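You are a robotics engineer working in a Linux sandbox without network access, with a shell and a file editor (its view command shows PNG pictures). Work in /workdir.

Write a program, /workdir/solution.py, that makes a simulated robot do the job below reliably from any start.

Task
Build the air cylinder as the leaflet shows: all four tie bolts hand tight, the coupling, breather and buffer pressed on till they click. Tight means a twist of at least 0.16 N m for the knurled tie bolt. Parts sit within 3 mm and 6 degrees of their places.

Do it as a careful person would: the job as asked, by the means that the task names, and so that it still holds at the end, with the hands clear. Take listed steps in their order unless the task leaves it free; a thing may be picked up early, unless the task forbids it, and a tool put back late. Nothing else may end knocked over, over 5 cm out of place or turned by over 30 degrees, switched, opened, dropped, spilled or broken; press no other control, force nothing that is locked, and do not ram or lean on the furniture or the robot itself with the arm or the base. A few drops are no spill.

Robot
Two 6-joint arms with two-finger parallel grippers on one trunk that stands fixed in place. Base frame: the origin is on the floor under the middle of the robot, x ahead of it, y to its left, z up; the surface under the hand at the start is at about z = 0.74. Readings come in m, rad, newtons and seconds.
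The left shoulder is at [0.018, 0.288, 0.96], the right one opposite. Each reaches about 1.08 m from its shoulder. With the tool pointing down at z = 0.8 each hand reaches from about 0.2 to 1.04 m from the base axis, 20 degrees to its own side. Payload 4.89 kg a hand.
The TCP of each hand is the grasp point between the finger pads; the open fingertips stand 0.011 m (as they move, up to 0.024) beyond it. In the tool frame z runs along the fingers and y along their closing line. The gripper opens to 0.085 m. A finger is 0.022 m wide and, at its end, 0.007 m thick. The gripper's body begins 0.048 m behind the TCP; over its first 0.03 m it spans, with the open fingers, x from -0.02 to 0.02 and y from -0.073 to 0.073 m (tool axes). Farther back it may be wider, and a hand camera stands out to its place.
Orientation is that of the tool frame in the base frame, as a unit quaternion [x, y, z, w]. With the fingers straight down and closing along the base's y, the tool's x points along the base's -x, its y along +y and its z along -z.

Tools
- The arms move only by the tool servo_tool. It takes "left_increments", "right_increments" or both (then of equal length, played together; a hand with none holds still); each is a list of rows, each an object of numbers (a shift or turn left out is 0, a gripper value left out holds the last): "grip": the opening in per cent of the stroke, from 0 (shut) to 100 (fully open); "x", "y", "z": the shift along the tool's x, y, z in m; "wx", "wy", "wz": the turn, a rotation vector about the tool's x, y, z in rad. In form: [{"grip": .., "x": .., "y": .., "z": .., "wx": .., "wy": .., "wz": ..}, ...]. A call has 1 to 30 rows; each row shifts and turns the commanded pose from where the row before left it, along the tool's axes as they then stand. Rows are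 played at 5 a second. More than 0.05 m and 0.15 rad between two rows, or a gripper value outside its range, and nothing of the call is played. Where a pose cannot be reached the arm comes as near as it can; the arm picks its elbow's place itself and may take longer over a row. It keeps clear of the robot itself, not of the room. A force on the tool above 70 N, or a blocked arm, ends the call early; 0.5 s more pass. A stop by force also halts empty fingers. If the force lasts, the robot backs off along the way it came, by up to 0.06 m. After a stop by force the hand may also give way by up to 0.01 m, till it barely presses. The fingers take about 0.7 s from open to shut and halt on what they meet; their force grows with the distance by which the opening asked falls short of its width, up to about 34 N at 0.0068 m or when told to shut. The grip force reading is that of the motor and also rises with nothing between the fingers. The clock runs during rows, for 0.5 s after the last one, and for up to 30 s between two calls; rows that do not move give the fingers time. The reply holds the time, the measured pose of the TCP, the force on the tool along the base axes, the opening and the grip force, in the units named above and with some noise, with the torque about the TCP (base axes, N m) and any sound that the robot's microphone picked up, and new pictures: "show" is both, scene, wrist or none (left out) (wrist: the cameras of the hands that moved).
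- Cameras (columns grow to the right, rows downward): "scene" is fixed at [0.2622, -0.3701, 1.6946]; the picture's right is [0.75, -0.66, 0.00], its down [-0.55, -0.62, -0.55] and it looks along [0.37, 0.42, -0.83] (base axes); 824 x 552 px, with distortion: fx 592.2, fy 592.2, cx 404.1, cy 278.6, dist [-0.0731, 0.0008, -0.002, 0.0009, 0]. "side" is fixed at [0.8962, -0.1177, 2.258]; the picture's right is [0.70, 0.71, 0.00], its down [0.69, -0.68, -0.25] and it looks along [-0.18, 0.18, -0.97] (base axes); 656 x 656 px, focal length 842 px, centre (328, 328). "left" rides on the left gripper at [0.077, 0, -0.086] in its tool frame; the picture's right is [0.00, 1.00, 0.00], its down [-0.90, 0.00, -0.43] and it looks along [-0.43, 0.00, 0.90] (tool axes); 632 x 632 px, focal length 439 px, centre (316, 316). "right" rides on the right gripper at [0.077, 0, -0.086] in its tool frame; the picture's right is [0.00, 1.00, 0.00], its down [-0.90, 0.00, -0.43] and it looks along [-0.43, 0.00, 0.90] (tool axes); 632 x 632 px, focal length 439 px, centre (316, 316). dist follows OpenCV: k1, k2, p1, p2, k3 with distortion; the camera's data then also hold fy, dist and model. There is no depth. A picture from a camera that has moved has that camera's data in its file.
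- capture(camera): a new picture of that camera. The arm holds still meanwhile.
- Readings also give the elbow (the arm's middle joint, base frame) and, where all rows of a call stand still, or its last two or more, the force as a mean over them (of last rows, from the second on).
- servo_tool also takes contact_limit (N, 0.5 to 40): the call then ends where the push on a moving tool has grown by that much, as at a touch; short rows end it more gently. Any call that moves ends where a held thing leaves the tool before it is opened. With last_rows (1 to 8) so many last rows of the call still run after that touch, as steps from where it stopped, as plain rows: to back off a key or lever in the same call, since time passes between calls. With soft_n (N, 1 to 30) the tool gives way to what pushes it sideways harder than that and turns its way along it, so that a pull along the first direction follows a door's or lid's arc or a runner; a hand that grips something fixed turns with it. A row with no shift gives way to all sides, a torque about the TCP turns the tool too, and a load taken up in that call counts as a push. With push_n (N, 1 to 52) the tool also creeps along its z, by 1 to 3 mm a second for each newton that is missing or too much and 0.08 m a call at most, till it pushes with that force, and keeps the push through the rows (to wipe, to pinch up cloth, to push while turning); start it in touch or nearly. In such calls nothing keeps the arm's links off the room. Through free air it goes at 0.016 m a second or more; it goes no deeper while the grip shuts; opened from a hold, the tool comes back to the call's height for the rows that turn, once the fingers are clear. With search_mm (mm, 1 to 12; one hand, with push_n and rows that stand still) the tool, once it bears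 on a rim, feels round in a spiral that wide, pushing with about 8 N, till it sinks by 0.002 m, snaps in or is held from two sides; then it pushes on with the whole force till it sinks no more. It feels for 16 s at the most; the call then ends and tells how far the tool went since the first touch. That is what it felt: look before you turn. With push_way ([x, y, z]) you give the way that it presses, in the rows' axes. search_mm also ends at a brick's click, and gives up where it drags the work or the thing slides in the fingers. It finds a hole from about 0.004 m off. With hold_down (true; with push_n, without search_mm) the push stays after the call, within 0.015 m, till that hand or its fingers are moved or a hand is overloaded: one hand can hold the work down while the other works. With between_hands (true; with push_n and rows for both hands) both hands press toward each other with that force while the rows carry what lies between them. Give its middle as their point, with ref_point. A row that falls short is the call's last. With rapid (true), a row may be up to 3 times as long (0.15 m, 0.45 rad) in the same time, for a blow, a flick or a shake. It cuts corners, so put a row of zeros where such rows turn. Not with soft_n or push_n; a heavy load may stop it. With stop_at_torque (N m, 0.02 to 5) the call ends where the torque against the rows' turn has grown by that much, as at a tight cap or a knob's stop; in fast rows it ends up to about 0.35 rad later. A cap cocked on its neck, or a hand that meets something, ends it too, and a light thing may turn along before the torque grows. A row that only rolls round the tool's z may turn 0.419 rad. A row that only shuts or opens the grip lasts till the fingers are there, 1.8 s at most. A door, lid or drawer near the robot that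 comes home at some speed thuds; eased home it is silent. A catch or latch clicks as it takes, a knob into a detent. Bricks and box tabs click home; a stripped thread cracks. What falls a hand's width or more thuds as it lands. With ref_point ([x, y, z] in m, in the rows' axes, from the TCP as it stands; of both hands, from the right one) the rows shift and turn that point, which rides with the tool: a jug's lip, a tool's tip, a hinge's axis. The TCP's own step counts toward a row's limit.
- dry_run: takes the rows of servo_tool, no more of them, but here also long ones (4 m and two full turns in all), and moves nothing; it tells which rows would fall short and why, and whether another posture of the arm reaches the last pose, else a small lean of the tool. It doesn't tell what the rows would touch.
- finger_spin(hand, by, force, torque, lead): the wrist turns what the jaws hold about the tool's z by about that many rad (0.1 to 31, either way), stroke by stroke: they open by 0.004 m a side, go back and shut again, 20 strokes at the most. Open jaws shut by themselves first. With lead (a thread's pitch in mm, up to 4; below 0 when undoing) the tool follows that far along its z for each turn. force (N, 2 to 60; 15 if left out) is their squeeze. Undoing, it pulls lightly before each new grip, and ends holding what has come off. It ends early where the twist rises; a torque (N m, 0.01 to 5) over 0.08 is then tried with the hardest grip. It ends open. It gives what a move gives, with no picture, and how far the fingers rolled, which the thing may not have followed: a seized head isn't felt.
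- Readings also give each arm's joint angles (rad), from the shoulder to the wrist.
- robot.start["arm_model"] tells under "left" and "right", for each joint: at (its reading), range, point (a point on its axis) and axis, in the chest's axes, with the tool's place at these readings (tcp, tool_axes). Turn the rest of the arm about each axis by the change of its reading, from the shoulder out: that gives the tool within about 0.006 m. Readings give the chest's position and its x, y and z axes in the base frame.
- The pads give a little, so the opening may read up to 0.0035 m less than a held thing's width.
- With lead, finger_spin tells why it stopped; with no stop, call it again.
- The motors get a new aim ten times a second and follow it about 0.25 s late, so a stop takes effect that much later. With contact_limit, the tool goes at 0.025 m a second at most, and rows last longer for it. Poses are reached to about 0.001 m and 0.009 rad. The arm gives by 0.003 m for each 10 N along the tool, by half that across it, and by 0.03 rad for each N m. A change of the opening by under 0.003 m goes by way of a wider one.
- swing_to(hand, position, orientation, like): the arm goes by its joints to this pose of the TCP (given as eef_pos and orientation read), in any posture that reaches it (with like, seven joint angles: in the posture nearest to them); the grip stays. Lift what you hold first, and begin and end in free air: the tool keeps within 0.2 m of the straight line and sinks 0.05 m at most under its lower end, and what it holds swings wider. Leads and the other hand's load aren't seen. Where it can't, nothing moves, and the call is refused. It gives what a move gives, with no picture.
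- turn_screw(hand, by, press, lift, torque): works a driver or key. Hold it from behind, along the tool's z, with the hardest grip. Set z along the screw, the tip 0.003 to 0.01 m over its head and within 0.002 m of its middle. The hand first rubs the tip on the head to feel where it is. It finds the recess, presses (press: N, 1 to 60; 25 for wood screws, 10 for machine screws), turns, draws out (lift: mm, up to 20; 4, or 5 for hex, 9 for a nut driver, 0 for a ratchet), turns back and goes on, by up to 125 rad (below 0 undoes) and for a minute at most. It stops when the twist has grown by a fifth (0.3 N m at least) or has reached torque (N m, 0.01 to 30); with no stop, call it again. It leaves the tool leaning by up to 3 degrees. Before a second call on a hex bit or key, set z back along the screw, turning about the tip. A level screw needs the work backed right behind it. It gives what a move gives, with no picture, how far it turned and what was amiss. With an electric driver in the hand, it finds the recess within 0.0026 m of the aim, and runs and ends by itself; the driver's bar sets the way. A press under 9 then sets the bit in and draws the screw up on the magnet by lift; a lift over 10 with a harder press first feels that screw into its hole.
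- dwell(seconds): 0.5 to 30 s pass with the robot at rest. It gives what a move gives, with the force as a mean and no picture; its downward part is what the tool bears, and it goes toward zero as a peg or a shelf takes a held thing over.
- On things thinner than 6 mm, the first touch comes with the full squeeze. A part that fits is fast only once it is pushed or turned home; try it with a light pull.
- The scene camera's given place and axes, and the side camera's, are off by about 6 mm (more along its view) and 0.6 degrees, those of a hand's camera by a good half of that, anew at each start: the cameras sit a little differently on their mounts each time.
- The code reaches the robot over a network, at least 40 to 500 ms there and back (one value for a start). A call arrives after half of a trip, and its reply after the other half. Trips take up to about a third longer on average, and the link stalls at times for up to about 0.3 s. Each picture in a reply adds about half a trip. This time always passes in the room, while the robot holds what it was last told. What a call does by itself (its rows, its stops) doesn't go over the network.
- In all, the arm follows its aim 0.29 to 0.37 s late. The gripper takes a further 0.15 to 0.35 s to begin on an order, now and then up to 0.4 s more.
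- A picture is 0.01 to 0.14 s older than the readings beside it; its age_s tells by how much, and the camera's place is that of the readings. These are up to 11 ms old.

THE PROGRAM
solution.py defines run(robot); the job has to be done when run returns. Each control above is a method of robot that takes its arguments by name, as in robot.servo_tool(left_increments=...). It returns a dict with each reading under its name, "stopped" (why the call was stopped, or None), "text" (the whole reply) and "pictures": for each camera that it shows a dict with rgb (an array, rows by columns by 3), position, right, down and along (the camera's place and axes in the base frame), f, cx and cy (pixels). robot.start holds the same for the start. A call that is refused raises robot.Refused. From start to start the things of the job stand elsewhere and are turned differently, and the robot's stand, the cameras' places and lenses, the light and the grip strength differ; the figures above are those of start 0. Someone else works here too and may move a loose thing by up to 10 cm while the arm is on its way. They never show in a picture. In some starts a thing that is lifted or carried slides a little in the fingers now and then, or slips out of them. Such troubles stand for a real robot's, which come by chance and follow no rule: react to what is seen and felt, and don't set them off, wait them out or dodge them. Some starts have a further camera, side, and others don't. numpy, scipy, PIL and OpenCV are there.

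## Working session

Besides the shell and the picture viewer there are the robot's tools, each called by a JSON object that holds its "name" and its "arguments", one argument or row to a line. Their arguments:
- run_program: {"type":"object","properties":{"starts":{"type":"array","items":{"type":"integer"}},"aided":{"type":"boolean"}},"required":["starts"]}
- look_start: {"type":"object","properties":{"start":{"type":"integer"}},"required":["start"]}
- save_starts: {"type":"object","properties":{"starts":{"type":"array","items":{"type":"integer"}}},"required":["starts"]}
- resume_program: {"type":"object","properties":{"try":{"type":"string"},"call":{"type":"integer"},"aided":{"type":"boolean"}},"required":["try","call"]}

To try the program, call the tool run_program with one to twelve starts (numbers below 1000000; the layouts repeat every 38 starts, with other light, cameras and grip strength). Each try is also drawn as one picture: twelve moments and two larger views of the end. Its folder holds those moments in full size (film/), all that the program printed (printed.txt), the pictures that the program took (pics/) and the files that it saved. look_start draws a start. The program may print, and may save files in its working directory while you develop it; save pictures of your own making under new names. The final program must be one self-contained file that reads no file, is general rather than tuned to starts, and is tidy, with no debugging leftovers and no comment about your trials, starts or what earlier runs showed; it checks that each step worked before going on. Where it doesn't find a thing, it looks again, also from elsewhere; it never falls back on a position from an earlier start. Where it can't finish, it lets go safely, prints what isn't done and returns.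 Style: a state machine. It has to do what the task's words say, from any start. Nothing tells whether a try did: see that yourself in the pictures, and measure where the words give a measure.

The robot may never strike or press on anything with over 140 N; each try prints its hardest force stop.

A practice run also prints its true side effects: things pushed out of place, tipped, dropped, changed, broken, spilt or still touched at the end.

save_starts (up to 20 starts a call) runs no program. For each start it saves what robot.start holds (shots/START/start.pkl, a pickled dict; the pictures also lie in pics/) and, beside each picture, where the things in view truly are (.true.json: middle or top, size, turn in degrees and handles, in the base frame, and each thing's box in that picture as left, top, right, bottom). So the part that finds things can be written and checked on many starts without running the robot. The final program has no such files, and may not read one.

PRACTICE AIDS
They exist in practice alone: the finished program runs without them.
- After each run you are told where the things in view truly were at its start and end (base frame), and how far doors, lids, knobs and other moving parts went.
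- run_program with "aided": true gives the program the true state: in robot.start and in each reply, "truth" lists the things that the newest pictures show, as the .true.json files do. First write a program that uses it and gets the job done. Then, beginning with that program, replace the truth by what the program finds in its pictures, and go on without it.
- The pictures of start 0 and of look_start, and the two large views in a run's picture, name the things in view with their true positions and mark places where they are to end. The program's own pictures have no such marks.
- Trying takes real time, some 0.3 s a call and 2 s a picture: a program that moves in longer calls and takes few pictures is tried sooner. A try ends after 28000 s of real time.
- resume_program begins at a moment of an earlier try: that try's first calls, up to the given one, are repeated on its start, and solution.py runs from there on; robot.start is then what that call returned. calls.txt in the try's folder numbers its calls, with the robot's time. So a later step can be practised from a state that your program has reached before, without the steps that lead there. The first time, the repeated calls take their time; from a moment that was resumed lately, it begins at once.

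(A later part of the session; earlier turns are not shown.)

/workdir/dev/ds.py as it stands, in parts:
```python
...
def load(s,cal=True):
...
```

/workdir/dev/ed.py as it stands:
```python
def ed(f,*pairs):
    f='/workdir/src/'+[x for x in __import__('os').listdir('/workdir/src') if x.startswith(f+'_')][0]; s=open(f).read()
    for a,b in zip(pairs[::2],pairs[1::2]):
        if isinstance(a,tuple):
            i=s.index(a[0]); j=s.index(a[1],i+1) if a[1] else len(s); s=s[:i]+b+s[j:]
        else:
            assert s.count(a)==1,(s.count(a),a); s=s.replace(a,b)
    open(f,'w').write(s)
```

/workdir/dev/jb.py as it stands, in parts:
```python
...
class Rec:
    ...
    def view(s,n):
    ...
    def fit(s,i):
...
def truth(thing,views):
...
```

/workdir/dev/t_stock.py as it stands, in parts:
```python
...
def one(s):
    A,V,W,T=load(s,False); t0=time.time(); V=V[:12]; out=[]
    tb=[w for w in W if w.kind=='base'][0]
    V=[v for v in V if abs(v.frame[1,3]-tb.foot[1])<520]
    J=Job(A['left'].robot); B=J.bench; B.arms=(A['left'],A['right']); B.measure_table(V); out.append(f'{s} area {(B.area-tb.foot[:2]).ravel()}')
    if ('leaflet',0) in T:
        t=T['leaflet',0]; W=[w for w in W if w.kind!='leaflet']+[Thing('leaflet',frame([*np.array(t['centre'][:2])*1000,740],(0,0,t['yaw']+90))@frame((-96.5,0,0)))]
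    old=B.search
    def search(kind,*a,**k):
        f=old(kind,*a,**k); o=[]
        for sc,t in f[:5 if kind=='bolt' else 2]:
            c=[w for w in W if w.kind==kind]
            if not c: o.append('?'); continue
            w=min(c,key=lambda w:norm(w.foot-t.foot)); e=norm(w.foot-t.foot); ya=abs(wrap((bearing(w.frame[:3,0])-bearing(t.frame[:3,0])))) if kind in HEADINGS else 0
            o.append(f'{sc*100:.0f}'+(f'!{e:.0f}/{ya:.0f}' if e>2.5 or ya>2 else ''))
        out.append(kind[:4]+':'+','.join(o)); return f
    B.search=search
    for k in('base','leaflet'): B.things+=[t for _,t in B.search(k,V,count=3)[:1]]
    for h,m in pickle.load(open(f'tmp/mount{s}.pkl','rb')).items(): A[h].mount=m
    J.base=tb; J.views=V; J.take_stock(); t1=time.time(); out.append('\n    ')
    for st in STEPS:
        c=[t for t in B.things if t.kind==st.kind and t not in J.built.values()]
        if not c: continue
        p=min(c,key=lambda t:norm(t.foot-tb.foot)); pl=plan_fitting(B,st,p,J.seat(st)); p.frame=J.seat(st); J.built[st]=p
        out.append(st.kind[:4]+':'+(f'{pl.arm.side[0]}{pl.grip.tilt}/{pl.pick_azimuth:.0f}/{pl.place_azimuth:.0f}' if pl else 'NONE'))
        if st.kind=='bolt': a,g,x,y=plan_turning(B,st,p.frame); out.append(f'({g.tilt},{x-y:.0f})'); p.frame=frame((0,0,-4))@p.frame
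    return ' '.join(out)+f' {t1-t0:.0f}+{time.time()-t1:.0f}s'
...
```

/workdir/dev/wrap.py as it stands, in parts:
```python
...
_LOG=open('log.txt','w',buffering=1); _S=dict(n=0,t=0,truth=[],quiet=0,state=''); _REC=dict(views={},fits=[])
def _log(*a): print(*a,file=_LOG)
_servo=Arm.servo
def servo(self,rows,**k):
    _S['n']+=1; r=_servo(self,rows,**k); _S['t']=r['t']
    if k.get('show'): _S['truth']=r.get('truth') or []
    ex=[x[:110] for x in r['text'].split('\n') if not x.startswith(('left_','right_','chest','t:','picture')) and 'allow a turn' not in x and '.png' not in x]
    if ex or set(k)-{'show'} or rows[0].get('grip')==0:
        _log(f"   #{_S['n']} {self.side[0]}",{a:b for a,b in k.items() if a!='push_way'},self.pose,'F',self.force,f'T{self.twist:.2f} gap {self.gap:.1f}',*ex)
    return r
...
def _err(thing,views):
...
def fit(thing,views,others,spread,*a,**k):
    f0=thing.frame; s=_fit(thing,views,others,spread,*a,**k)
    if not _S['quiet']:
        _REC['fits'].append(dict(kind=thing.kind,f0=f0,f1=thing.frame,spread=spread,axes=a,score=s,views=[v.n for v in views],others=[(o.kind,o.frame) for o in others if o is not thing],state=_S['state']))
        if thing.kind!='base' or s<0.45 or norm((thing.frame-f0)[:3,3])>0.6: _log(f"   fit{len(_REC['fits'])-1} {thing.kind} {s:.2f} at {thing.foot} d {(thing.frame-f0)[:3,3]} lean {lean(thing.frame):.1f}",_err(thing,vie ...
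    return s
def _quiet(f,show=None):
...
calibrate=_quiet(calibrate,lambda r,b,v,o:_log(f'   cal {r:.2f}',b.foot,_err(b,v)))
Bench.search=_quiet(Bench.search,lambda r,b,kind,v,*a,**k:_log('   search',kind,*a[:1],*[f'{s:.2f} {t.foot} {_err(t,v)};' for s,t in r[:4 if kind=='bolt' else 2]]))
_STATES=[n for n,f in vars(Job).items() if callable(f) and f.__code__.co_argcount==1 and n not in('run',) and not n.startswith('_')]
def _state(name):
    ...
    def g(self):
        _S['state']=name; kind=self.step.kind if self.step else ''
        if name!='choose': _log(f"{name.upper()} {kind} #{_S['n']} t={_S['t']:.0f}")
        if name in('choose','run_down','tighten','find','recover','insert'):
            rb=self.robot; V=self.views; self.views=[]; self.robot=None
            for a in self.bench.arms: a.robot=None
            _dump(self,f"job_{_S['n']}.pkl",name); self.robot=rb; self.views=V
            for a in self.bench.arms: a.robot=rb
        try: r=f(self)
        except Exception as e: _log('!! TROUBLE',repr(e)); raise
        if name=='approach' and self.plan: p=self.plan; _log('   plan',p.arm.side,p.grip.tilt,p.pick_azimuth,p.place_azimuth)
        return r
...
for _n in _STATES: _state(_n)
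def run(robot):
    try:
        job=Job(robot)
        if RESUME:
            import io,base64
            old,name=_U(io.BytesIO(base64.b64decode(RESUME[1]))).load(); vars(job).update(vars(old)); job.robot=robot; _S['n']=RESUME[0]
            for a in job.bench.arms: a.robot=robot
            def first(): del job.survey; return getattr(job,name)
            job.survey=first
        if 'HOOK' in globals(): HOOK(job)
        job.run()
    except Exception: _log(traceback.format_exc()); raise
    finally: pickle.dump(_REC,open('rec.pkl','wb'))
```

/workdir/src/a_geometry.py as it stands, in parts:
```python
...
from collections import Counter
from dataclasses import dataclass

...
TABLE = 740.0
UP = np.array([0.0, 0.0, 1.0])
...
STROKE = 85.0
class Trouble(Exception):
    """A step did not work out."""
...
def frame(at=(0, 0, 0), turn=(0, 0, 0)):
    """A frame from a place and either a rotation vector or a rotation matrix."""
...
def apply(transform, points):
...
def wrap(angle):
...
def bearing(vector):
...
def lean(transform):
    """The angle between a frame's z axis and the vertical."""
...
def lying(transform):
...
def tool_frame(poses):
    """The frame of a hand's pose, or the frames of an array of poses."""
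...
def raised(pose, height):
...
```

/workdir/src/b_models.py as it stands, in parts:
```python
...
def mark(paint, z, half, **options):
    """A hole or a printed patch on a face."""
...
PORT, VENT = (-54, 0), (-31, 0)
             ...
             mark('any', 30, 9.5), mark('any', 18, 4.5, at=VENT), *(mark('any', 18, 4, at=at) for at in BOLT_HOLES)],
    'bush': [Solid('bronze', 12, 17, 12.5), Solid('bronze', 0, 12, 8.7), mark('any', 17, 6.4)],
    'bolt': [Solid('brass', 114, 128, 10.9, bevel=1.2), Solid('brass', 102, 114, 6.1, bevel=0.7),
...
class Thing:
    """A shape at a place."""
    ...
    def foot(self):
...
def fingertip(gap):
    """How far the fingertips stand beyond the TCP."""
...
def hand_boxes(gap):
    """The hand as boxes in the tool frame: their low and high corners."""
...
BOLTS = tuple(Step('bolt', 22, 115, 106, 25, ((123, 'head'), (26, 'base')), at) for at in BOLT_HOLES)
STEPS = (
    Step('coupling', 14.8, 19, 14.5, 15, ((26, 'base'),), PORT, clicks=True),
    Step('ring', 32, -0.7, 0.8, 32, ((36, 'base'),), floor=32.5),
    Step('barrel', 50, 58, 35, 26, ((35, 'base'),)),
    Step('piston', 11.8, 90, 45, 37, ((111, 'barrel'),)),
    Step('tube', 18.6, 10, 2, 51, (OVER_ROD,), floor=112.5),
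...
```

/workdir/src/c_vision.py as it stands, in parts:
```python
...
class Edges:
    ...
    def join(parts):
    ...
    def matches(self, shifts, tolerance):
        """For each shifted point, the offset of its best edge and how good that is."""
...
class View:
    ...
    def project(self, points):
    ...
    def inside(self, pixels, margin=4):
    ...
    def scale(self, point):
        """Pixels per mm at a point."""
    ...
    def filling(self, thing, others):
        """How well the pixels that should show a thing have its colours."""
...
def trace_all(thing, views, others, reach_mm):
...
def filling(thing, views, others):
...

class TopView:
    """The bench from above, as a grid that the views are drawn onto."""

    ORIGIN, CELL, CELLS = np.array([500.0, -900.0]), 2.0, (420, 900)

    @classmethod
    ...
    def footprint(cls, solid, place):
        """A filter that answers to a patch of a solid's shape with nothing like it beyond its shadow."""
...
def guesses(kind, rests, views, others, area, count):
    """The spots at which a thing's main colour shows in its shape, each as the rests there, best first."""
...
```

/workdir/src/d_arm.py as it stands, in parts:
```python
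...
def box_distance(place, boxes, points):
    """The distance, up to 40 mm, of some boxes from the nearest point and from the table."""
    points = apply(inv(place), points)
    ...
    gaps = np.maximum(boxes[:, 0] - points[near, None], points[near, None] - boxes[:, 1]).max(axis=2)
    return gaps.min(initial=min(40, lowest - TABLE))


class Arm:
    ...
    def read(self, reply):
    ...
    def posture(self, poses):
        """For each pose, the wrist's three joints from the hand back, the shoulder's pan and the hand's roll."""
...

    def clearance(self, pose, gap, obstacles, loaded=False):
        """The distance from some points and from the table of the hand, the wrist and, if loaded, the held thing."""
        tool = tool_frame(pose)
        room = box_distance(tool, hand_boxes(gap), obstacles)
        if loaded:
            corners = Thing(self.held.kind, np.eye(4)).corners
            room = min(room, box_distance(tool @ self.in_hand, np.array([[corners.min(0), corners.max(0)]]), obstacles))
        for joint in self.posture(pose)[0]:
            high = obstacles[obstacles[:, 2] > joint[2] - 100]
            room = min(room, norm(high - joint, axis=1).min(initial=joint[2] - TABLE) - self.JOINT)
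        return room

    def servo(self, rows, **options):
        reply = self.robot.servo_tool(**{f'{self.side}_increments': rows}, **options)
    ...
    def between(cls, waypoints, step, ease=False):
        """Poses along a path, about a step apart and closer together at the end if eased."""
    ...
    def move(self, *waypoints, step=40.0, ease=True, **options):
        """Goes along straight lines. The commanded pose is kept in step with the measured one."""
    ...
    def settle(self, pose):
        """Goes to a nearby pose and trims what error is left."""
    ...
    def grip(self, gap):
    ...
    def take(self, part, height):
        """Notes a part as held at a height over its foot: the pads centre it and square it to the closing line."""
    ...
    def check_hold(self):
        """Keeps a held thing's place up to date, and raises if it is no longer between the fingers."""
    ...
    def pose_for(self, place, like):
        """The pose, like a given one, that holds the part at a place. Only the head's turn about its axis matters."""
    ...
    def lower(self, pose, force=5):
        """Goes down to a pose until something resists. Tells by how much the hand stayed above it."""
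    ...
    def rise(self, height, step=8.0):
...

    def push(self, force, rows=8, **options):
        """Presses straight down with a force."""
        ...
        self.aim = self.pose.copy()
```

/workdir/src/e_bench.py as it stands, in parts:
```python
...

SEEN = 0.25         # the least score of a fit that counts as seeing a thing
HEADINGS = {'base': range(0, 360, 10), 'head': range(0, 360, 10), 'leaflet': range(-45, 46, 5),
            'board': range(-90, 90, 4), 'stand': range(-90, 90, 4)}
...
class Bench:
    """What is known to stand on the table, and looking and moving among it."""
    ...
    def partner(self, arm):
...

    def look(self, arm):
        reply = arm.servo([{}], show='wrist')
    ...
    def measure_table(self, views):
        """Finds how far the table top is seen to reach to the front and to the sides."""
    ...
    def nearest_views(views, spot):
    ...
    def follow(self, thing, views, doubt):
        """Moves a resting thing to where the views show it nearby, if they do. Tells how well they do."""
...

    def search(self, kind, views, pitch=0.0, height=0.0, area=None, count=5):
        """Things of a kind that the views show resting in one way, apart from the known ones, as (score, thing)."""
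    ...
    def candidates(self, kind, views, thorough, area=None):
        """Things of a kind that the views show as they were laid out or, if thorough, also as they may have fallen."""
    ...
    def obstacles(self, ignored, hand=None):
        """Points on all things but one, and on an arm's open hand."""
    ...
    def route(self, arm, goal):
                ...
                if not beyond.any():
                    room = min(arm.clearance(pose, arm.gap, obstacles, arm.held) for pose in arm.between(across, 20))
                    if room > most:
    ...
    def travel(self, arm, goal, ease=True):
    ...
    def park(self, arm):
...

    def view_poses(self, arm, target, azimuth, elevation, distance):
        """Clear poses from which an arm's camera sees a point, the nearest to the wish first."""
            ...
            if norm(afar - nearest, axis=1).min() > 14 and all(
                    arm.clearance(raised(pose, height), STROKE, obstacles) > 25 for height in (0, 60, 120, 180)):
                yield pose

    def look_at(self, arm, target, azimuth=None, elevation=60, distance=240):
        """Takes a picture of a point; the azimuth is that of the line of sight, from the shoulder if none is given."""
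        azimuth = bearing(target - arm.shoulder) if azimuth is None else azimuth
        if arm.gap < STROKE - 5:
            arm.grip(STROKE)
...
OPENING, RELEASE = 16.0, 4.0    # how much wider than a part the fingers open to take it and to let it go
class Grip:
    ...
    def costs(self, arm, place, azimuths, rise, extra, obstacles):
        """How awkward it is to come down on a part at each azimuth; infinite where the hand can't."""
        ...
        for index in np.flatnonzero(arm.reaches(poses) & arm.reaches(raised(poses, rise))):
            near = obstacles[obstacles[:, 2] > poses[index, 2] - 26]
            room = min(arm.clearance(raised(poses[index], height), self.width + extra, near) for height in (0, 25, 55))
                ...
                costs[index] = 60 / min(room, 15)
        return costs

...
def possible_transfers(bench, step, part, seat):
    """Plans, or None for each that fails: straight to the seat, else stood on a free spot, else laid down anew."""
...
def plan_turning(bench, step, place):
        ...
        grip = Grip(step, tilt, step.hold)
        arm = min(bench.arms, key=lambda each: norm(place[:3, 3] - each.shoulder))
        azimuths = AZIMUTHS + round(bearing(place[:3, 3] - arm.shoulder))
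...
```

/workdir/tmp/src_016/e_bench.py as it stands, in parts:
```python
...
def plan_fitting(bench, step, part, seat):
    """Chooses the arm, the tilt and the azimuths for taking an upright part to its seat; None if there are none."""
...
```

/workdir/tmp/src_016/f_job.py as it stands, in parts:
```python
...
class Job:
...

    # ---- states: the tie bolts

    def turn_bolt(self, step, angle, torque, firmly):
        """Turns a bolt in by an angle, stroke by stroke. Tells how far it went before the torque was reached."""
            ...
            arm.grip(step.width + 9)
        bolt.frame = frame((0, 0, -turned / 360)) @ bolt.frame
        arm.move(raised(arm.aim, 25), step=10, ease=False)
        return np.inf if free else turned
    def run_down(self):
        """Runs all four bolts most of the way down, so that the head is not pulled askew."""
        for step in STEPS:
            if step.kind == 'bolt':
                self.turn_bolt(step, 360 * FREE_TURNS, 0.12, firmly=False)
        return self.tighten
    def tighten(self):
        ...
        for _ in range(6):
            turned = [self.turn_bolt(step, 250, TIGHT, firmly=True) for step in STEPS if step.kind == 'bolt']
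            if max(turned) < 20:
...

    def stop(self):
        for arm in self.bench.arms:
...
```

```bash
cd /workdir/dev; python - <<'E'
from ed import ed
ed('d',
'''    """The distance, up to 40 mm, of some boxes from the nearest point and from the table."""''','''    """The distance, up to 40 mm, of some boxes from the nearest point, and their height over the table."""''',
"    return gaps.min(initial=min(40, lowest - TABLE))","    return gaps.min(initial=40), lowest - TABLE",
('    def clearance(','    def servo('),'''    def clearance(self, pose, gap, obstacles, loaded=False):
        """How far the hand, the wrist and, if loaded, the held thing stay from some points and from the table."""
        tool = tool_frame(pose)
        rooms = [box_distance(tool, hand_boxes(gap), obstacles)]
        if loaded:
            corners = Thing(self.held.kind, np.eye(4)).corners
            rooms.append(box_distance(tool @ self.in_hand, np.array([[corners.min(0), corners.max(0)]]), obstacles))
        for joint in self.posture(pose)[0]:
            high = obstacles[obstacles[:, 2] > joint[2] - 100]
            rooms.append((norm(high - joint, axis=1).min(initial=200) - self.JOINT, joint[2] - self.JOINT - TABLE))
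        return np.min(rooms, axis=0)

''')
ed('e',
"room = min(arm.clearance(pose, arm.gap, obstacles, arm.held) for pose in arm.between(across, 20))",
"room = np.min([arm.clearance(pose, arm.gap, obstacles, arm.held) for pose in arm.between(across, 20)])",
"STROKE, obstacles) > 25 for","STROKE, obstacles).min() > 25 for",
('            near = obstacles[obstacles[:, 2] > poses','        return costs'),'''            pose, tilt = poses[index], np.radians(poses[index, 4])
            lowest = pose[2] - fingertip(self.width) * np.cos(tilt) - 11 * abs(np.sin(tilt))
            near = obstacles[obstacles[:, 2] > lowest - 0.3]
            room, height = np.min([arm.clearance(raised(pose, up), self.width + extra, near) for up in (0, 25, 55)], axis=0)
            if room > 0.8 and min(height, lowest - TABLE) > 0.4:
                costs[index] = 60 / min(room, 15)
''',
'SEEN = 0.25         # the least score of a fit that counts as seeing a thing\n','SEEN, SURE = 0.25, 0.4      # the scores of a fit from which a thing counts as seen, and as seen beyond doubt\n',
'''    def look(self, arm):''','''    def nearest_arm(self, point):
        return min(self.arms, key=lambda arm: norm(point - arm.shoulder))

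    def look(self, arm):''',
"min(bench.arms, key=lambda each: norm(place[:3, 3] - each.shoulder))","bench.nearest_arm(place[:3, 3])",
'''    def search(self''','''    def gone(self, thing, view):
        """Tells whether a view that ought to show a thing plainly does not."""
        others = [other for other in self.things if other is not thing]
        return (view.inside(view.project(thing.corners), 20).all() and view.scale(thing.middle) > 0.9
                and len(view.filling(thing, others)) > 80
                and fit(Thing(thing.kind, thing.frame), [view], others, (2, 2, 0, 0, 0, 0)) < SEEN / 2)

    def search(self''',
'''    def view_poses(''','''    def park_all(self):
        for arm in sorted(self.arms, key=lambda each: -each.pose[2]):
            if not arm.held:
                self.park(arm)

    def view_poses(''')
ed('f',
('TIGHT = ','    # ---- states: the tie bolts'),'''TIGHT = 0.26        # N m to which the tie bolts are turned
FREE_TURNS = 3.4    # turns that a tie bolt runs down before its collar nears the head
PATIENCE = 10       # setbacks at one step after which the job is given up
STOCK = ('leaflet', 'stand', 'board', 'ring', 'head', 'barrel', 'tube', 'coupling', 'bolt', 'bush', 'breather',
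         'piston', 'buffer', 'spring')      # things that are easily mistaken come after their lookalikes


class Job:
    """The state machine. Each state is a method that returns the next state."""

    def __init__(self, robot):
        self.robot = robot
        self.bench = Bench(robot)
        self.views = []
        self.base = None
        self.built = {}
        self.run_in = Counter()
        self.tight = False
        self.step = self.part = self.plan = self.origin = None
        self.setbacks = Counter()
        self.letdowns = []

    def run(self):
        state = self.survey
        while state:
            try:
                state = state()
            except (Trouble, self.robot.Refused, ValueError) as trouble:
                print(f'Setback: {trouble}')
                self.setbacks[self.step] += 1
                if self.setbacks[self.step] > PATIENCE + 3:
                    state = self.report
                else:
                    state = self.after_slip if isinstance(trouble, Slip) else self.recover

    # ---- helpers

    @property
    def arm(self):
        return self.plan.arm

    @property
    def loose(self):
        return [thing for thing in self.bench.things if thing not in (self.base, *self.built.values())]

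    def host(self, kind):
        return next(thing for thing in (self.base, *self.built.values()) if thing.kind == kind)

    def place_on(self, host, height):
        """The frame of the step's part at a height, in line with its place on a host."""
        return frame((*apply(host.frame, (*self.step.at, 0))[:2], TABLE + height), self.base.frame[:3, :3])

    @property
    def seat(self):
        return self.place_on(self.base, self.step.seat)

    def locate_base(self, views):
        """Follows the base, with all that is built on it, to where the views show it. Tells how far that is."""
        bench, before = self.bench, self.base.frame
        if fit(self.base, views, bench.things, (2, 2, 0, 0, 0, 1)) < SURE:
            everything, bench.things = bench.things, self.loose
            found = bench.search('base', views, count=3)
            bench.things, self.base.frame = everything, found[0][1].frame if found else before
            if not found:
                raise Trouble('the base is not in sight')
        for thing in self.built.values():
            thing.frame = self.base.frame @ inv(before) @ thing.frame
        return norm(self.base.foot - before[:3, 3])

    def enlist(self, kind, count, views, thorough, area=None):
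        """Adds the likeliest things of a kind to the bench. Spots that have let the hand down count for less."""
        def merit(entry):
            score, thing = entry
            letdowns = sum(old.kind == kind and norm(old.middle - thing.middle) < 12 for old in self.letdowns)
            return score * 0.7 ** letdowns * (0.87 if lying(thing.frame) else 1)

        chosen = []
        for _, thing in sorted(self.bench.candidates(kind, views, thorough, area), key=merit, reverse=True):
            if len(chosen) < count and all(norm(thing.middle - other.middle) > 18 for other in chosen):
                chosen.append(thing)
        self.bench.things += chosen
        return chosen

    def lose_part(self, why):
        self.bench.things = [thing for thing in self.bench.things if thing is not self.part]
        self.letdowns.append(self.part)
        raise Trouble(f'the {self.part.kind} {why}')

    def measure_hold(self, views):
        """Measures how the part sits in the fingers, allowing for a slide."""
        arm, part = self.arm, self.part
        arm.check_hold()
        pads = arm.frame @ frame((0, 0, fingertip(arm.gap) - 6))
        spin = 1.0 * (part.kind == 'head')
        slid = Thing(part.kind, part.frame)
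        others = [thing for thing in self.bench.things if thing is not part]
        score = fit(part, views, others, (0.5, 0.3, 0.5, 0.5, 1, spin), pads)
        if fit(slid, views, others, (3, 0.3, 4, 0.5, 6, 3 * spin), pads) > 1.15 * score:
            part.frame = slid.frame
        arm.in_hand = inv(arm.frame) @ part.frame

    def seated(self, views):
        """Tells whether the views show the part in its place."""
        self.locate_base(views)
        self.part.frame = self.seat
        score = fit(self.part, views, self.bench.things, (0.7, 0.7, 1.5, 0.5, 0.5, 2 * (self.step.kind == 'head')))
        error = inv(self.seat) @ self.part.frame
        return score > 0.8 * SEEN and norm(error[:3, 3]) < 2.6 and lean(error) < 4 and abs(bearing(error[:3, 0])) < 5

    # ---- states: finding things

    def survey(self):
        """Looks the table over from both hands, going no farther out than the table is seen to reach."""
        bench = self.bench
        self.views = []
        turn = 25 * (self.setbacks[self.step] % 3 - 1) * (self.setbacks[self.step] > 1)

        def visit(arm, stations):
            arm.grip(STROKE)
            for x, y in stations:
                bench.travel(arm, (x + turn, arm.sign * y, 1040, turn, (x - 790) / 13, 0))
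                self.views.append(bench.look(arm))

        for arm in bench.arms:
            bench.park(bench.partner(arm))
            visit(arm, ((660, 300), (660, 100), (850, 100), (850, 300)))
        for arm, edge in zip(bench.arms[::-1], bench.area):
            out = 300
            bench.measure_table(self.views)
            while abs(edge[1]) - out > 250 and out < 600:
                out = min(abs(edge[1]) - 120, out + 220)
                visit(arm, ((850, out), (660, out)))
                bench.measure_table(self.views)
            bench.park(arm)
        return self.take_stock if self.base else self.calibrate

    def calibrate(self):
        """Finds the base and uses it to measure how the cameras sit on the hands."""
        bench = self.bench
        bench.things = []
        found = bench.search('base', self.views, count=3)
        if not found:
            raise Trouble('the base is not in sight')
        base = found[0][1]
        bench.things = [base]
        target = apply(base.frame, (0, 0, 20))
        views = [view for view in self.views if view.inside(view.project(target), 60)]
        for arm in bench.arms:
            for turn, elevation in ((-80, 58), (0, 45), (0, 88), (80, 58)):
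                poses = bench.view_poses(arm, target, bearing(target - arm.shoulder) + turn, elevation, 260)
                for pose in itertools.islice((pose for pose in poses if pose[2] > TABLE + 170), 1):
                    bench.travel(arm, pose)
                    views.append(bench.look(arm))
            bench.park(arm)
        if calibrate(base, views, []) < SEEN:
            raise Trouble('the views of the base do not agree')
        self.base = base
        return self.take_stock

    def take_stock(self):
        """Checks the known things against the survey's pictures and searches them for the rest."""
        bench = self.bench
        self.locate_base(bench.nearest_views(self.views, self.base.foot))
        for thing in self.loose:
            if bench.follow(thing, self.views, 2) < SURE:
                bench.things.remove(thing)
        for kind in STOCK:
            missing = (len(BOLTS) if kind == 'bolt' else 1) - sum(thing.kind == kind for thing in bench.things)
            if missing:
                self.enlist(kind, missing, self.views, thorough=any(self.setbacks.values()))
        return self.choose

    def choose(self):
        """Takes up the leaflet's next step."""
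        self.step = next((step for step in STEPS if step not in self.built), None)
        if self.step is None or self.setbacks[self.step] > PATIENCE:
            return self.withdraw
        if BOLTS[-1] in self.built and not self.tight:
            return self.run_down
        parts = [thing for thing in self.loose if thing.kind == self.step.kind]
        if not parts:
            raise Trouble(f'the {self.step.kind} is not in sight')
        self.part = min(parts, key=lambda thing: (not lying(thing.frame), norm(thing.foot - self.base.foot)))
        return self.inspect

    def inspect(self):
        """Looks from a safe height at how the part rests and whether the things round it are still there."""
        bench, kind, spot = self.bench, self.step.kind, self.part.middle
        arm = bench.nearest_arm(spot)
        if bench.partner(arm).pose[2] < arm.pose[2]:
            arm.rise(1000 - arm.pose[2], step=30)
        bench.park(bench.partner(arm))
        azimuth = bearing(spot - arm.shoulder)
        views = [bench.look_at(arm, spot, azimuth, 68, 330)]
        for thing in self.loose:
            if thing is not self.part and bench.gone(thing, views[0]):
                bench.things.remove(thing)
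                raise Trouble(f'the {thing.kind} is no longer where it was')
        if lying(self.part.frame) or self.setbacks[self.step]:
            views += [bench.look_at(arm, spot, azimuth + turn, 58, 240) for turn in (-70, 70)]
        bench.things.remove(self.part)
        found = self.enlist(kind, 1, views, True, spot[:2] + np.array([[-22], [22]]))
        if not found:
            self.lose_part('is no longer where it was')
        self.part = found[0]
        if kind == 'head':
            turn_to_vent(self.part, views)
        return self.approach

    # ---- states: moving a part

    def approach(self):
        """Plans where the part goes and brings the open hand over it."""
        bench = self.bench
        plan = next(filter(None, possible_transfers(bench, self.step, self.part, self.seat)), None)
        if plan is None:
            self.lose_part('cannot be gripped where it is')
        self.plan = plan
        bench.park(bench.partner(self.arm))
        self.arm.grip(self.step.width + OPENING)
        bench.travel(self.arm, raised(plan.grip.poses(self.part.frame, plan.pick_azimuth), 50))
        return self.grasp

    def grasp(self):
        """Comes down round the part, looking before and after, grips it and lifts it."""
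        bench, arm, part, plan = self.bench, self.arm, self.part, self.plan

        def aim(doubt):
            if bench.follow(part, [bench.look(arm)], doubt) < SEEN:
                self.lose_part('is not under the hand')
            if lying(part.frame):
                plan.pick_azimuth += wrap(2 * (bearing(part.frame[:3, 2]) - plan.pick_azimuth)) / 2
            return plan.grip.poses(part.frame, plan.pick_azimuth)

        pose = aim(2.5)
        arm.move(raised(pose, 35), step=10)
        if arm.lower(pose) > 2:
            self.lose_part('is blocked')
        arm.settle(aim(1))
        arm.grip(self.step.width + 4)
        arm.grip(0)
        if abs(arm.gap - self.step.width) > 3.5:
            self.lose_part('is not between the fingers')
        self.origin = part.frame
        arm.take(part, plan.grip.height)
        arm.rise(50 if part.kind == 'bolt' else 12, step=4)
        return self.carry if plan.final else self.set_down

    def set_down(self):
        """Sets the part down gently, to take it anew."""
        bench, arm, plan = self.bench, self.arm, self.plan
        like = plan.grip.poses(plan.goal, plan.place_azimuth)
        bench.travel(arm, raised(like, 50))
        self.measure_hold([bench.look(arm)])
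        pose = arm.pose_for(plan.goal, like)
        arm.settle(raised(pose, 48))
        arm.lower(raised(pose, -0.5), 3)
        arm.grip(self.step.width + RELEASE)
        arm.held, self.part.frame = None, plan.goal
        arm.grip(self.step.width + OPENING)
        arm.rise(50)
        self.setbacks[self.step] += 1
        return self.choose

    def carry(self):
        height, host = self.step.gates[0]
        like = self.plan.grip.poses(self.plan.goal, self.plan.place_azimuth)
        self.bench.travel(self.arm, self.arm.pose_for(self.place_on(self.host(host), height + 18), like))
        return self.insert

    # ---- states: fitting a part

    def insert(self):
        """Lines the part up under both cameras and lowers it through each of its gates."""
        bench, arm, step = self.bench, self.arm, self.step
        watcher = bench.partner(arm)
        target = self.place_on(self.base, 0.6 * step.gates[0][0] + max(25, 0.4 * step.hold))[:3, 3]
        sides = sorted(wrap(arm.aim[3] + np.array([-120, -60, 60, 120])), key=lambda side: abs(side + watcher.sign * 45))
        side_view = bench.look_at(watcher, target, sides[0], 24, 250)
        depths = [height + 5 for height, _ in step.gates[1:]] + [self.plan.goal[2, 3] - TABLE]
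        for (height, kind), depth in zip(step.gates, depths):
            host = self.host(kind)
            for attempt in range(4):
                views, side_view = [side_view or bench.look(watcher), bench.look(arm)], None
                if self.locate_base(views) > 8:
                    raise Trouble('the base has moved')
                if host is not self.base:
                    fit(host, views, bench.things, (0.4, 0.4, 0, 0, 0, kind == 'head'))
                self.measure_hold(views)
                over = arm.pose_for(self.place_on(host, height + 2), arm.aim)
                arm.settle(over)
                short = arm.lower(raised(over, depth - height - 2))
                if short < (7.5 if step.clicks and not step.floor else 1.5):
                    break
                arm.move(raised(over, 3), step=4)
            else:
                raise Trouble(f'the {step.kind} does not go in')
        return self.push_home if step.clicks and not step.floor else self.release

    def push_home(self):
        self.arm.push_to_click()
        return self.release

    def release(self):
        arm = self.arm
        arm.grip(self.step.width + RELEASE)
        arm.held, self.part.frame = None, self.seat
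        arm.rise(max(thing.top for thing in (self.part, *self.built.values())) + 35 - arm.aim[2])
        return self.press if self.step.clicks and not arm.clicked else self.verify

    def press(self):
        """Presses on the part's top with the shut fingertips till it clicks."""
        arm = self.arm
        arm.grip(0)
        arm.lower(raised(arm.aim, self.part.top + fingertip(0) - arm.aim[2]), 3)
        arm.push_to_click()
        arm.rise(25)
        return self.verify

    def verify(self):
        """Checks under both cameras that the part sits in its place."""
        self.arm.grip(STROKE)
        if not self.seated([self.bench.look(arm) for arm in self.bench.arms]):
            return self.examine
        self.built[self.step] = self.part
        return self.choose

    # ---- states: setbacks

    def examine(self):
        """Looks at the part's place from more sides. A part that sits there badly is taken and fitted anew."""
        bench, part = self.bench, self.part
        part.frame = self.seat
        views = []
        for arm in bench.arms:
            bench.park_all()
            azimuth = bearing(part.middle - arm.shoulder)
            views += [bench.look_at(arm, part.middle, azimuth - arm.sign * turn, elevation, 250)
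                      for turn, elevation in ((0, 78), (40, 40))]
        if self.seated(views):
            self.built[self.step] = part
            return self.choose
        part.frame = frame(3 * UP) @ self.seat
        if fit(part, views, bench.things, (3, 3, 4, 4, 4, 5 * (part.kind == 'head'))) < SEEN:
            self.lose_part('is not in its place')
        self.setbacks[self.step] += 1
        return self.approach if self.setbacks[self.step] <= PATIENCE else self.withdraw

    def after_slip(self):
        """A part that slipped out over its place may have fallen into it; any other is searched for."""
        if norm((self.part.foot - self.seat[:3, 3])[:2]) < 25:
            self.arm.grip(self.step.width + RELEASE)
            return self.examine
        self.bench.things.remove(self.part)
        return self.recover

    def recover(self):
        """Backs the hands off. A held part gets one more try and is then put back; else the table is looked over."""
        bench, setbacks = self.bench, self.setbacks[self.step]
        for arm in sorted(bench.arms, key=lambda each: -each.pose[2]):
            if not arm.held:
                arm.grip(arm.gap + 8)
            if arm.pose[2] < TABLE + 200:
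                arm.rise(25, step=4)
        bench.park_all()
        if not (self.plan and self.arm.held):
            return self.survey if setbacks <= PATIENCE else self.withdraw
        if self.plan.final and setbacks % 2 and setbacks <= PATIENCE:
            return self.carry
        self.plan = replace(self.plan, place_azimuth=self.plan.pick_azimuth, goal=self.origin, final=False)
        return self.set_down

''',
('    def stop(','def run(robot)'),'''    def withdraw(self):
        self.bench.park_all()
        return self.report

    def report(self):
        missing = [f'fitting the {step.kind}' for step in STEPS if step not in self.built]
        if not self.tight:
            missing.append('tightening the tie bolts')
        print('Not done: ' + ', '.join(missing) if missing else 'The air cylinder is built.')


''',
'''        for step in STEPS:
            if step.kind == 'bolt':
                self.turn_bolt(step, 360 * FREE_TURNS, 0.12, firmly=False)''','''        for step in BOLTS:
            if self.run_in[step] < 360 * FREE_TURNS - 20:
                self.turn_bolt(step, 360 * FREE_TURNS - self.run_in[step], 0.12, firmly=False)''',
"for step in STEPS if step.kind == 'bolt']","for step in BOLTS]",
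"        bolt.frame = frame((0, 0, -turned / 360)) @ bolt.frame\n","        self.run_in[step] += turned\n        bolt.frame = frame((0, 0, -min(self.run_in[step] / 360, 4))) @ place\n")
ed('a','import dataclass','import dataclass, replace')
ed('d',('    def push(',''),'''    def push_to_click(self):
        """Presses straight down, harder each time, till a click has been heard."""
        for force in (8, 13, 18, 24):
            if not self.clicked:
                self.servo([{}] * 8, push_n=force, push_way=(-self.frame[2, :3]).tolist())
                self.aim = self.pose.copy()


''')
ed('e','def look_at(self, arm, target, azimuth=None, elevation=60, distance=240):','def look_at(self, arm, target, azimuth, elevation, distance):',
", from the shoulder if none is given.",".","        azimuth = bearing(target - arm.shoulder) if azimuth is None else azimuth\n","")
ed('c','class TopView:','''def turn_to_vent(head, views):
    """Gives the head that quarter turn with which its vent is seen best."""
    def support(place):
        edges = trace_all(Thing('vent', place), views, [], 0)
        return edges.matches(np.zeros(len(edges.points)), 2.5)[1].mean() if edges else 0

    head.frame = max((head.frame @ frame(turn=(0, 0, turn)) for turn in (0, 90, 180, 270)), key=support)


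class TopView:''')
ed('b',"    'bush': [","    'vent': [mark('any', 18, 4.5, at=VENT)],\n    'bush': [")
E
cd ..; python - <<'E'
s=open('dev/wrap.py').read()
s=s.replace("if name in('choose','run_down','tighten','find','recover','insert'):","if name in('choose','run_down','tighten','recover','insert','after_slip','examine','set_down','verify') and not __import__('os').path.exists(f\"job_{_S['n']}.pkl\"):")
s=s.replace("except Exception as e: _log('!! TROUBLE',repr(e)); raise","except Exception as e: _log('!! TROUBLE',repr(e) if isinstance(e,Trouble) else traceback.format_exc()); raise")
s=s.replace("p.grip.tilt,p.pick_azimuth,p.place_azimuth)","p.grip.tilt,round(p.pick_azimuth),round(p.place_azimuth),'' if p.final else f'RELAY {p.goal[:3,3]} {lean(p.goal):.0f}')")
s=s.replace("    try:\n        job=Job(robot)","    try:\n        job=Job(robot); _S['t0']=_time.time()")
s=s.replace("    _S['n']+=1;","    if _time.time()-_S['t0']>LIMIT: raise SystemError('watchdog')\n    _S['n']+=1;")
s=s.replace("def _log(","LIMIT=3600\ndef _log(",1)
i=s.index("Bench.search=");j=s.index("_STATES=")
s=s[:i]+'''Bench.search=_quiet(Bench.search)
Bench.candidates=_quiet(Bench.candidates,lambda r,b,kind,v,*a,**k:_log('   cand',kind,*[f'{s:.2f} {t.foot.round()} L{lean(t.frame):.0f} {_err(t,v)};' for s,t in sorted(r,key=lambda e:-e[0])[:5 if kind=='bolt' else 2]]))
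_ttv=turn_to_vent
def turn_to_vent(h,v):
    E=[trace_all(Thing('vent',h.frame@frame(turn=(0,0,t))),v,[],0) for t in(0,90,180,270)]
    _ttv(h,v); _log('   vent',*[f'{e.matches(np.zeros(len(e.points)),2.5)[1].mean():.2f}' if e else '-' for e in E],_err(h,v))
'''+s[j:]
s=s.replace("        if thing.kind!='base' or s<0.45","        if (thing.kind!='base' and _S['state'] not in('inspect','take_stock')) or s<(0.45 if thing.kind=='base' else 0.2)").replace("or norm((thing.frame-f0)[:3,3])>0.6:","or thing.kind=='base' and norm((thing.frame-f0)[:3,3])>0.9:")
open('dev/wrap.py','w').write(s)
E
./mk; cd dev; python - <<'E'
from jb import *
import time
for run in('016_start7','016_start16'):
  r=Rec(run)
  for i,f in enumerate(r.fits):
    if f['state']=='verify' and f['kind'] in('tube','spring','barrel','piston','bolt') or f['kind']=='bolt' and f['state']=='insert':
        f,t,V,O=r.fit(i); s=fit(t,V,O,f['spread'],*f['axes']); print(i,f['state'],t.kind,f"{f['score']:.2f} {s:.2f}",truth(t,V)[0],f'{lean(t.frame):.1f}')
E
```

```text
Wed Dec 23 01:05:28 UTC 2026
20 verify barrel 0.68 0.68 [ 0.5 -0.4  0. ] 0.2
28 verify piston 0.74 0.71 [-0.4 -0.5 -0.6] 0.1
36 verify tube 0.00 0.54 [-0.5  0.2  0.9] 0.1
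44 verify spring 0.00 0.33 [-1.7 -0.4 -0.7] 0.3
69 insert bolt 0.60 0.68 [ 2.  -0.7  0.4] 2.3
70 insert bolt 0.62 0.67 [ 2.4 -0.5  0. ] 2.6
72 insert bolt 0.48 0.41 [ 0.  -1.2  3.4] 0.6
73 insert bolt 0.55 0.57 [-0.  -0.9  0.2] 0.1
75 verify bolt 0.51 0.59 [-0.3 -0.2 -0.2] 0.1
80 insert bolt 0.47 0.55 [ 1.2 -0.  -0.2] 1.7
81 insert bolt 0.51 0.55 [ 1.4  0.1 -0.4] 1.9
83 insert bolt 0.44 0.50 [ 0.4 -0.3  0.6] 0.5
84 insert bolt 0.44 0.50 [ 0.4 -0.3  0.6] 0.5
86 verify bolt 0.42 0.47 [-0.5 -0.5  0. ] 0.2
91 insert bolt 0.52 0.58 [ 0.3 -0.2  0.6] 1.0
92 insert bolt 0.57 0.58 [ 0.5 -0.3  0.5] 1.1
94 insert bolt 0.31 0.41 [-0.2 -0.   0.4] 0.4
95 insert bolt 0.33 0.41 [-0.2  0.   0.5] 0.9
97 verify bolt 0.42 0.54 [-0.9 -0.4  0.3] 0.1
102 insert bolt 0.53 0.60 [ 1.7 -1.5 -0. ] 2.3
103 insert bolt 0.53 0.60 [ 1.9 -1.6 -0.2] 2.4
105 insert bolt 0.41 0.47 [-0.5 -1.2  0.3] 0.6
106 insert bolt 0.42 0.46 [-0.5 -1.2  0.3] 0.6
108 verify bolt 0.40 0.46 [-0.4 -0.6  0.1] 0.2
20 verify barrel 0.60 0.60 [0.4 0.6 0.5] 0.2
28 verify piston 0.73 0.54 [ 0.1 -0.  -0.7] 0.1
36 verify tube 0.00 0.22 [-1.1 -0.1  0.8] 0.2
44 verify spring 0.00 0.30 [-0.1  0.4 -1.3] 0.4
```

```bash
cd /workdir; python - <<'E'
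s=open('dev/t_stock.py').read()
s=s.replace("old=B.search","old=B.candidates").replace("f=old(kind,*a,**k);","f=sorted(old(kind,*a,**k),key=lambda e:-e[0]);").replace("B.search=search","B.candidates=search")
s=s.replace("for k in('base','leaflet'): B.things+=[t for _,t in B.search(k,V,count=3)[:1]]","B.things=[tb]; J.setbacks[None]=int(sys.argv[1])")
s=s.replace("pl=plan_fitting(B,st,p,J.seat(st)); p.frame=J.seat(st)","J.step=st; pl=next(filter(None,possible_transfers(B,st,p,J.seat)),None); p.frame=J.seat")
s=s.replace("{pl.place_azimuth:.0f}'","{pl.place_azimuth:.0f}'+'R'*(not pl.final)").replace("o.append(f'{sc*100:.0f}'+","o.append(f'{sc*100:.0f}'+'L'*int(lying(t.frame))+")
s=s.replace("    for st in STEPS:","    for st in STEPS*(sys.argv[1]=='0'):")
open('dev/t_stock.py','w').write(s)
E
timeout 560 python dev/t_stock.py 0
```

```text
0 area [-231. -628.  445.  620.] leaf:63 stan:71,31!113/12 boar:70,27!117/0 ring:74 head:71 barr:63 tube:55 coup:48,48 bolt:65,60,60,59,55 bush:73,73 brea:38,29!416/0 pist:39 buff:69,28!510/0 spri:39,26!407/0 
     coup:l0/-40/-20 ring:r0/20/20 barr:l0/-30/-20 pist:l0/-10/-20 tube:l0/0/-20 spri:l0/0/-20 head:l0/46/-20 bush:r5/0/20 bolt:r15/50/20 (0,320) bolt:r0/40/20 (0,320) bolt:r10/50/-10 (0,320) bolt:r5/10/-20 (0,320) brea:r0/10/90 buff:l0/-40/-20 16+12s
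1 area [-227. -616.  395.  610.] leaf:63 stan:68 boar:69 ring:71 head:78 barr:68,62 tube:72 coup:54,54 bolt:58,58,58,56,56 bush:74 brea:41!328/0,41 pist:53 buff:75 spri:79,36!379/0 
     coup:r0/30/20 ring:r0/10/20 barr:l0/0/-20 pist:l5/-10/-20 tube:l5/-20/-20 spri:l5/-20/-20 head:l5/-105/-20 bush:r10/60/20 bolt:r20/50/20 (12,120) bolt:r0/50/20 (0,320) bolt:r15/60/-10 (12,120) bolt:r10/10/-20 (0,320) brea:r10/10/90 buff:l5/-20/-20 14+8s
2 area [-227. -620.  395.  618.] leaf:58 stan:70 boar:64 ring:66 head:74 barr:76 tube:71,70 coup:49,49 bolt:65,63,60,60,51 bush:66 brea:47,31!320/0 pist:48 buff:72 spri:66,33!416/0 
     coup:r5/10/20 ring:r0/0/20 barr:r0/40/20 pist:r0/40/20 tube:r10/40/20 spri:l20/-10/-20 head:l25/-23/-20 bush:r0/10/20 bolt:r10/40/20 (4,160) bolt:r0/30/20 (0,320) bolt:r5/40/-10 (0,320) bolt:r0/0/-20 (0,320) brea:r0/-10/90 buff:r0/0/20 16+8s
3 area [-227. -616.  395.  618.] leaf:60 stan:73,29!138/15 boar:74,27!121/0 ring:73 head:78 barr:67 tube:76,76 coup:53,53 bolt:67,65,65,64,60 bush:77,77 brea:48,40!277/0 pist:48 buff:74 spri:65,36!650/0 
     coup:r10/50/20 ring:l5/-40/-20 barr:l0/0/-20 pist:l0/-10/-20 tube:l5/-10/-20 spri:l0/10/-20 head:l0/-83/-20 bush:l15/-30/-20 bolt:r30/60/20 (0,320) bolt:r10/30/30 (0,320) bolt:r25/50/0 (4,160) bolt:r20/10/30 (0,320) brea:l0/-40/-90 buff:l0/-10/-20 16+10s
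7 area [-229. -616.  445.  620.] leaf:63 stan:70,35!87/1 boar:69 ring:72 head:80 barr:82,82 tube:70 coup:50,50 bolt:59,59,59,59,59 bush:77,77 brea:50,49 pist:54 buff:64,33!899/0 spri:65,34!309/0 
     coup:r0/20/20 ring:r0/10/20 barr:r20/20/20 pist:l0/-20/-20 tube:l0/0/-20 spri:l0/-10/-20 head:l0/92/-20 bush:r0/30/20 bolt:r10/50/20 (0,320) bolt:r0/40/20 (0,320) bolt:r5/50/-10 (0,320) bolt:r0/0/-20 (0,320) brea:r5/0/90 buff:r0/10/20 13+8s
9 area [-235. -620.  345.  616.] leaf:64!3/0 stan:77,37!97/1 boar:73,27!122/1 ring:73 head:74 barr:77 tube:58 coup:46,45 bolt:68,68,67,65,65 bush:76 brea:44,31!48/0 pist:50 buff:77,30!523/0 spri:41 
     coup:r0/30/20 ring:r5/0/20 barr:l15/-20/-20 pist:r10/40/20 tube:l20/-50/-20 spri:l20/-10/-20 head:l40/9/-110R bush:r10/20/20 bolt:r25/50/20 (32,120) bolt:r5/40/30 (0,320) bolt:r20/50/-10 (20,120) bolt:r10/0/30 (8,120) brea:r0/20/90 buff:r10/40/20 16+9s
10 area [-229. -626.  395.  626.] leaf:59 stan:65,26!119/13 boar:70,27!118/0 ring:66 head:71 barr:61,61 tube:60 coup:46,46 bolt:66,66,60,60,60 bush:69 brea:48,47 pist:54,27!6/0 buff:64 spri:53,28!289/0 
     coup:r0/30/20 ring:r10/20/20 barr:l0/10/-20 pist:l5/-10/-20 tube:l0/-20/-20 spri:l0/-10/-20 head:l0/-51/-20 bush:r15/10/20 bolt:r30/60/20 (0,320) bolt:r10/30/30 (0,320) bolt:r25/50/0 (4,160) bolt:r20/10/30 (0,320) brea:r35/30/70 buff:l0/-20/-20 16+8s
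13 area [-225. -620.  445.  620.] leaf:51 stan:55,29!126/3 boar:67 ring:60 head:80 barr:71,68 tube:70,70 coup:56,56 bolt:53,49,49,46,46 bush:57 brea:47,47 pist:58 buff:85,28!565/0 spri:70,31!361/0 
     coup:l0/-20/-20 ring:l0/-40/-20 barr:l0/0/-20 pist:l0/0/-20 tube:l0/-20/-20 spri:l0/10/-20 head:l0/28/-20 bush:r20/70/20 bolt:l0/-50/20 (0,320) bolt:l5/-50/30 (0,320) bolt:l10/-60/-20 (0,320) bolt:l15/-40/-30 (0,320) brea:l10/-10/-90 buff:l0/-10/-20 14+8s
16 area [-229. -618.  445.  624.] leaf:? stan:64,30!151/9 boar:67 ring:73 head:74 barr:68 tube:61 coup:49,49 bolt:55,54,54,51,51 bush:65 brea:41,30!379/0 pist:51 buff:66 spri:60,26!584/0 
     coup:r0/10/20 ring:r0/10/20 barr:l0/-20/-20 pist:l0/0/-20 tube:l0/-20/-20 spri:l0/10/-20 head:r0/84/20 bush:r0/0/20 bolt:r15/50/20 (0,320) bolt:r0/40/20 (0,320) bolt:r10/50/-10 (0,320) bolt:r5/10/-30 (0,320) brea:r0/30/90 buff:r0/70/20 14+12s
19 area [-231. -618.  395.  626.] leaf:60!3/0 stan:72,27!105/4 boar:65 ring:68 head:67 barr:58 tube:62 coup:48,48 bolt:66,66,61,61,58 bush:71 brea:49,28!320/0 pist:48 buff:59 spri:71,27!173/0 
     coup:r0/20/0 ring:r0/0/20 barr:r0/30/20 pist:r10/50/20 tube:r0/30/20 spri:l20/-20/-20 head:l15/-105/-20 bush:r0/-10/20 bolt:r10/40/20 (4,160) bolt:r0/40/20 (0,320) bolt:r5/50/-10 (0,320) bolt:r0/0/-20 (0,320) brea:r0/80/90 buff:r40/90/20 16+11s
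24 area [-227. -618.  445.  622.] leaf:51 stan:60 boar:64 ring:62 head:81 barr:70 tube:77,77 coup:46,46 bolt:54,51,50,50,50 bush:59 brea:39,33!44/0 pist:53 buff:65,29!744/0 spri:74,42!231/0 
     coup:l0/50/-20 ring:l0/-30/-20 barr:l0/10/-20 pist:l0/0/-20 tube:l0/-20/-20 spri:l0/0/-20 head:l0/-111/-20 bush:r20/10/20 bolt:l5/-50/10 (0,320) bolt:l10/-50/30 (0,320) bolt:l15/-60/-20 (0,320) bolt:l20/-30/-20 (0,320) brea:r20/20/90 buff:l0/-30/-20 16+8s
27 area [-229. -628.  395.  620.] leaf:60 stan:70,27!111/5 boar:67 ring:69 head:70 barr:62 tube:63 coup:50,49 bolt:61,61,61,58,57 bush:71 brea:40,32!67/0 pist:55 buff:62 spri:40 
     coup:l15/-20/-20 ring:r5/10/20 barr:l0/0/-20 pist:l5/-10/-20 tube:l0/-20/-20 spri:l0/-20/-20 head:l0/165/-30 bush:l0/-30/-20 bolt:l20/-60/10 (0,320) bolt:r5/50/30 (0,320) bolt:r20/60/-10 (12,120) bolt:r15/10/30 (0,320) brea:l0/-30/-90 buff:r10/10/20 16+9s
```

```bash
cd /workdir; timeout 570 python dev/t_stock.py 1 | cut -d']' -f2
```

```text
(no output)
```

```bash
cd /workdir/dev; python - <<'E'
from ed import ed
ed('e',
('        solid = np.vstack([thing.skin','    def obstacles('),'''        solid = [thing for thing in self.things if thing.kind != holder]
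        found = [entry for pitch, height, patch in ways for entry in self.search(
            kind, views, pitch, height, patch, 6 if np.ptp(patch, axis=0).min() > 300 and kind not in HEADINGS else 2)]
        return [(score, thing) for score, thing in found
                if all(other.depth(thing.skin) < 3 and thing.depth(other.skin) < 3 for other in solid)]

''',
"        found = []\n        for frames in guesses(kind, rests, views, self.things, self.area if area is None else area, count):",
"""        area = self.area if area is None else area
        if np.ptp(area, axis=0).max() < 300:
            views = self.nearest_views(views, np.append(area.mean(axis=0), TABLE + height))
        found = []
        for frames in guesses(kind, rests, views, self.things, area, count):""")
ed('c',
('    answers = np.array(','    best = answers'),'''    top = np.pad(top, 80)[low[1]:high[1] + 160, low[0]:high[0] + 160]
    answers = np.array([cv2.filter2D(top, -1, TopView.footprint(solid, rest))[80:-80, 80:-80] for rest in rests])
''',
"int(solid.radius / TopView.CELL), 0, -1)","int(solid.radius / TopView.CELL) + 3, 0, -1)")
E
cd ..; cat > dev/t_prof.py <<'E'
from ds import *
import cProfile,pstats
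A,V,W,T=load(1); V=V[:12]; tb=[w for w in W if w.kind=='base'][0]
J=Job(A['left'].robot); B=J.bench; B.arms=(A['left'],A['right']); B.measure_table(V); B.things=[tb]; J.base=tb; J.views=V; J.take_stock()
for k in('bolt','coupling','breather','spring','piston','buffer'):
    t=[t for t in B.things if t.kind==k][0]; B.things.remove(t); t0=time.time()
    pr=cProfile.Profile(); pr.enable(); f=B.candidates(k,V,True); pr.disable(); B.things.append(t)
    print(k,f'{time.time()-t0:.0f}s',[(round(s,2),int(lean(x.frame)),int(norm(x.foot-t.foot))) for s,x in sorted(f,key=lambda e:-e[0])])
pstats.Stats(pr).sort_stats('cumtime').print_stats(14)
E
python dev/t_prof.py | cut -c1-170
```

```text
bolt 12s [(0.58, 0, 0)]
coupling 6s [(0.54, 0, 0)]
breather 9s [(0.43, 0, 0)]
spring 15s [(0.79, 0, 0), (0.3, 89, 139)]
piston 19s [(0.5, 0, 0)]
buffer 7s [(0.75, 0, 0), (0.58, 90, 13)]
         2696646 function calls (2695920 primitive calls) in 7.361 seconds

   Ordered by: cumulative time
   List reduced from 247 to 14 due to restriction <14>

   ncalls  tottime  percall  cumtime  percall filename:lineno(function)
        1    0.000    0.000    7.361    7.361 main.py:903(candidates)
       10    0.003    0.000    7.356    0.736 main.py:886(search)
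     1737    0.240    0.000    4.444    0.003 main.py:380(cast)
       10    0.003    0.000    3.504    0.350 main.py:578(guesses)
   119785    1.970    0.000    3.498    0.000 main.py:143(hit)
       46    0.001    0.000    2.504    0.054 main.py:867(follow)
       46    0.005    0.000    2.487    0.054 main.py:510(fit)
       68    0.006    0.000    2.030    0.030 main.py:391(uncovered)
      286    0.002    0.000    1.812    0.006 main.py:484(filling)
      962    0.038    0.000    1.807    0.002 main.py:446(filling)
   174765    1.595    0.000    1.595    0.000 {method 'reduce' of 'numpy.ufunc' objects}
       10    0.000    0.000    1.332    0.133 {method 'sort' of 'list' objects}
      240    0.000    0.000    1.331    0.006 main.py:898(<lambda>)
      138    0.002    0.000    1.320    0.010 main.py:478(trace_all)
```

```bash
cd /workdir; sed -i 's/^LIMIT=3600/LIMIT=4500/' dev/wrap.py; ./mk; free -g | head -2; df -h . | tail -1; ps aux --sort=-%cpu | head -4 | cut -c1-150
```

```text
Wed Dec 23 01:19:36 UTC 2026
               total        used        free      shared  buff/cache   available
Mem:               3           0           3           0           0           3
/dev/vda        252G  2.6G   79G   4% /
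USER       PID %CPU %MEM    VSZ   RSS TTY      STAT START   TIME COMMAND
root      2979  0.2  0.0      0     0 ?        I    00:31   0:06 [kdamond.0]
root         1  0.1  0.3  65452 13212 ?        S<Ll Dec22   1:09 /process_api --firecracker-init --addr 0.0.0.0:2024 --max-ws-buffer-size 32768 --bloc
```

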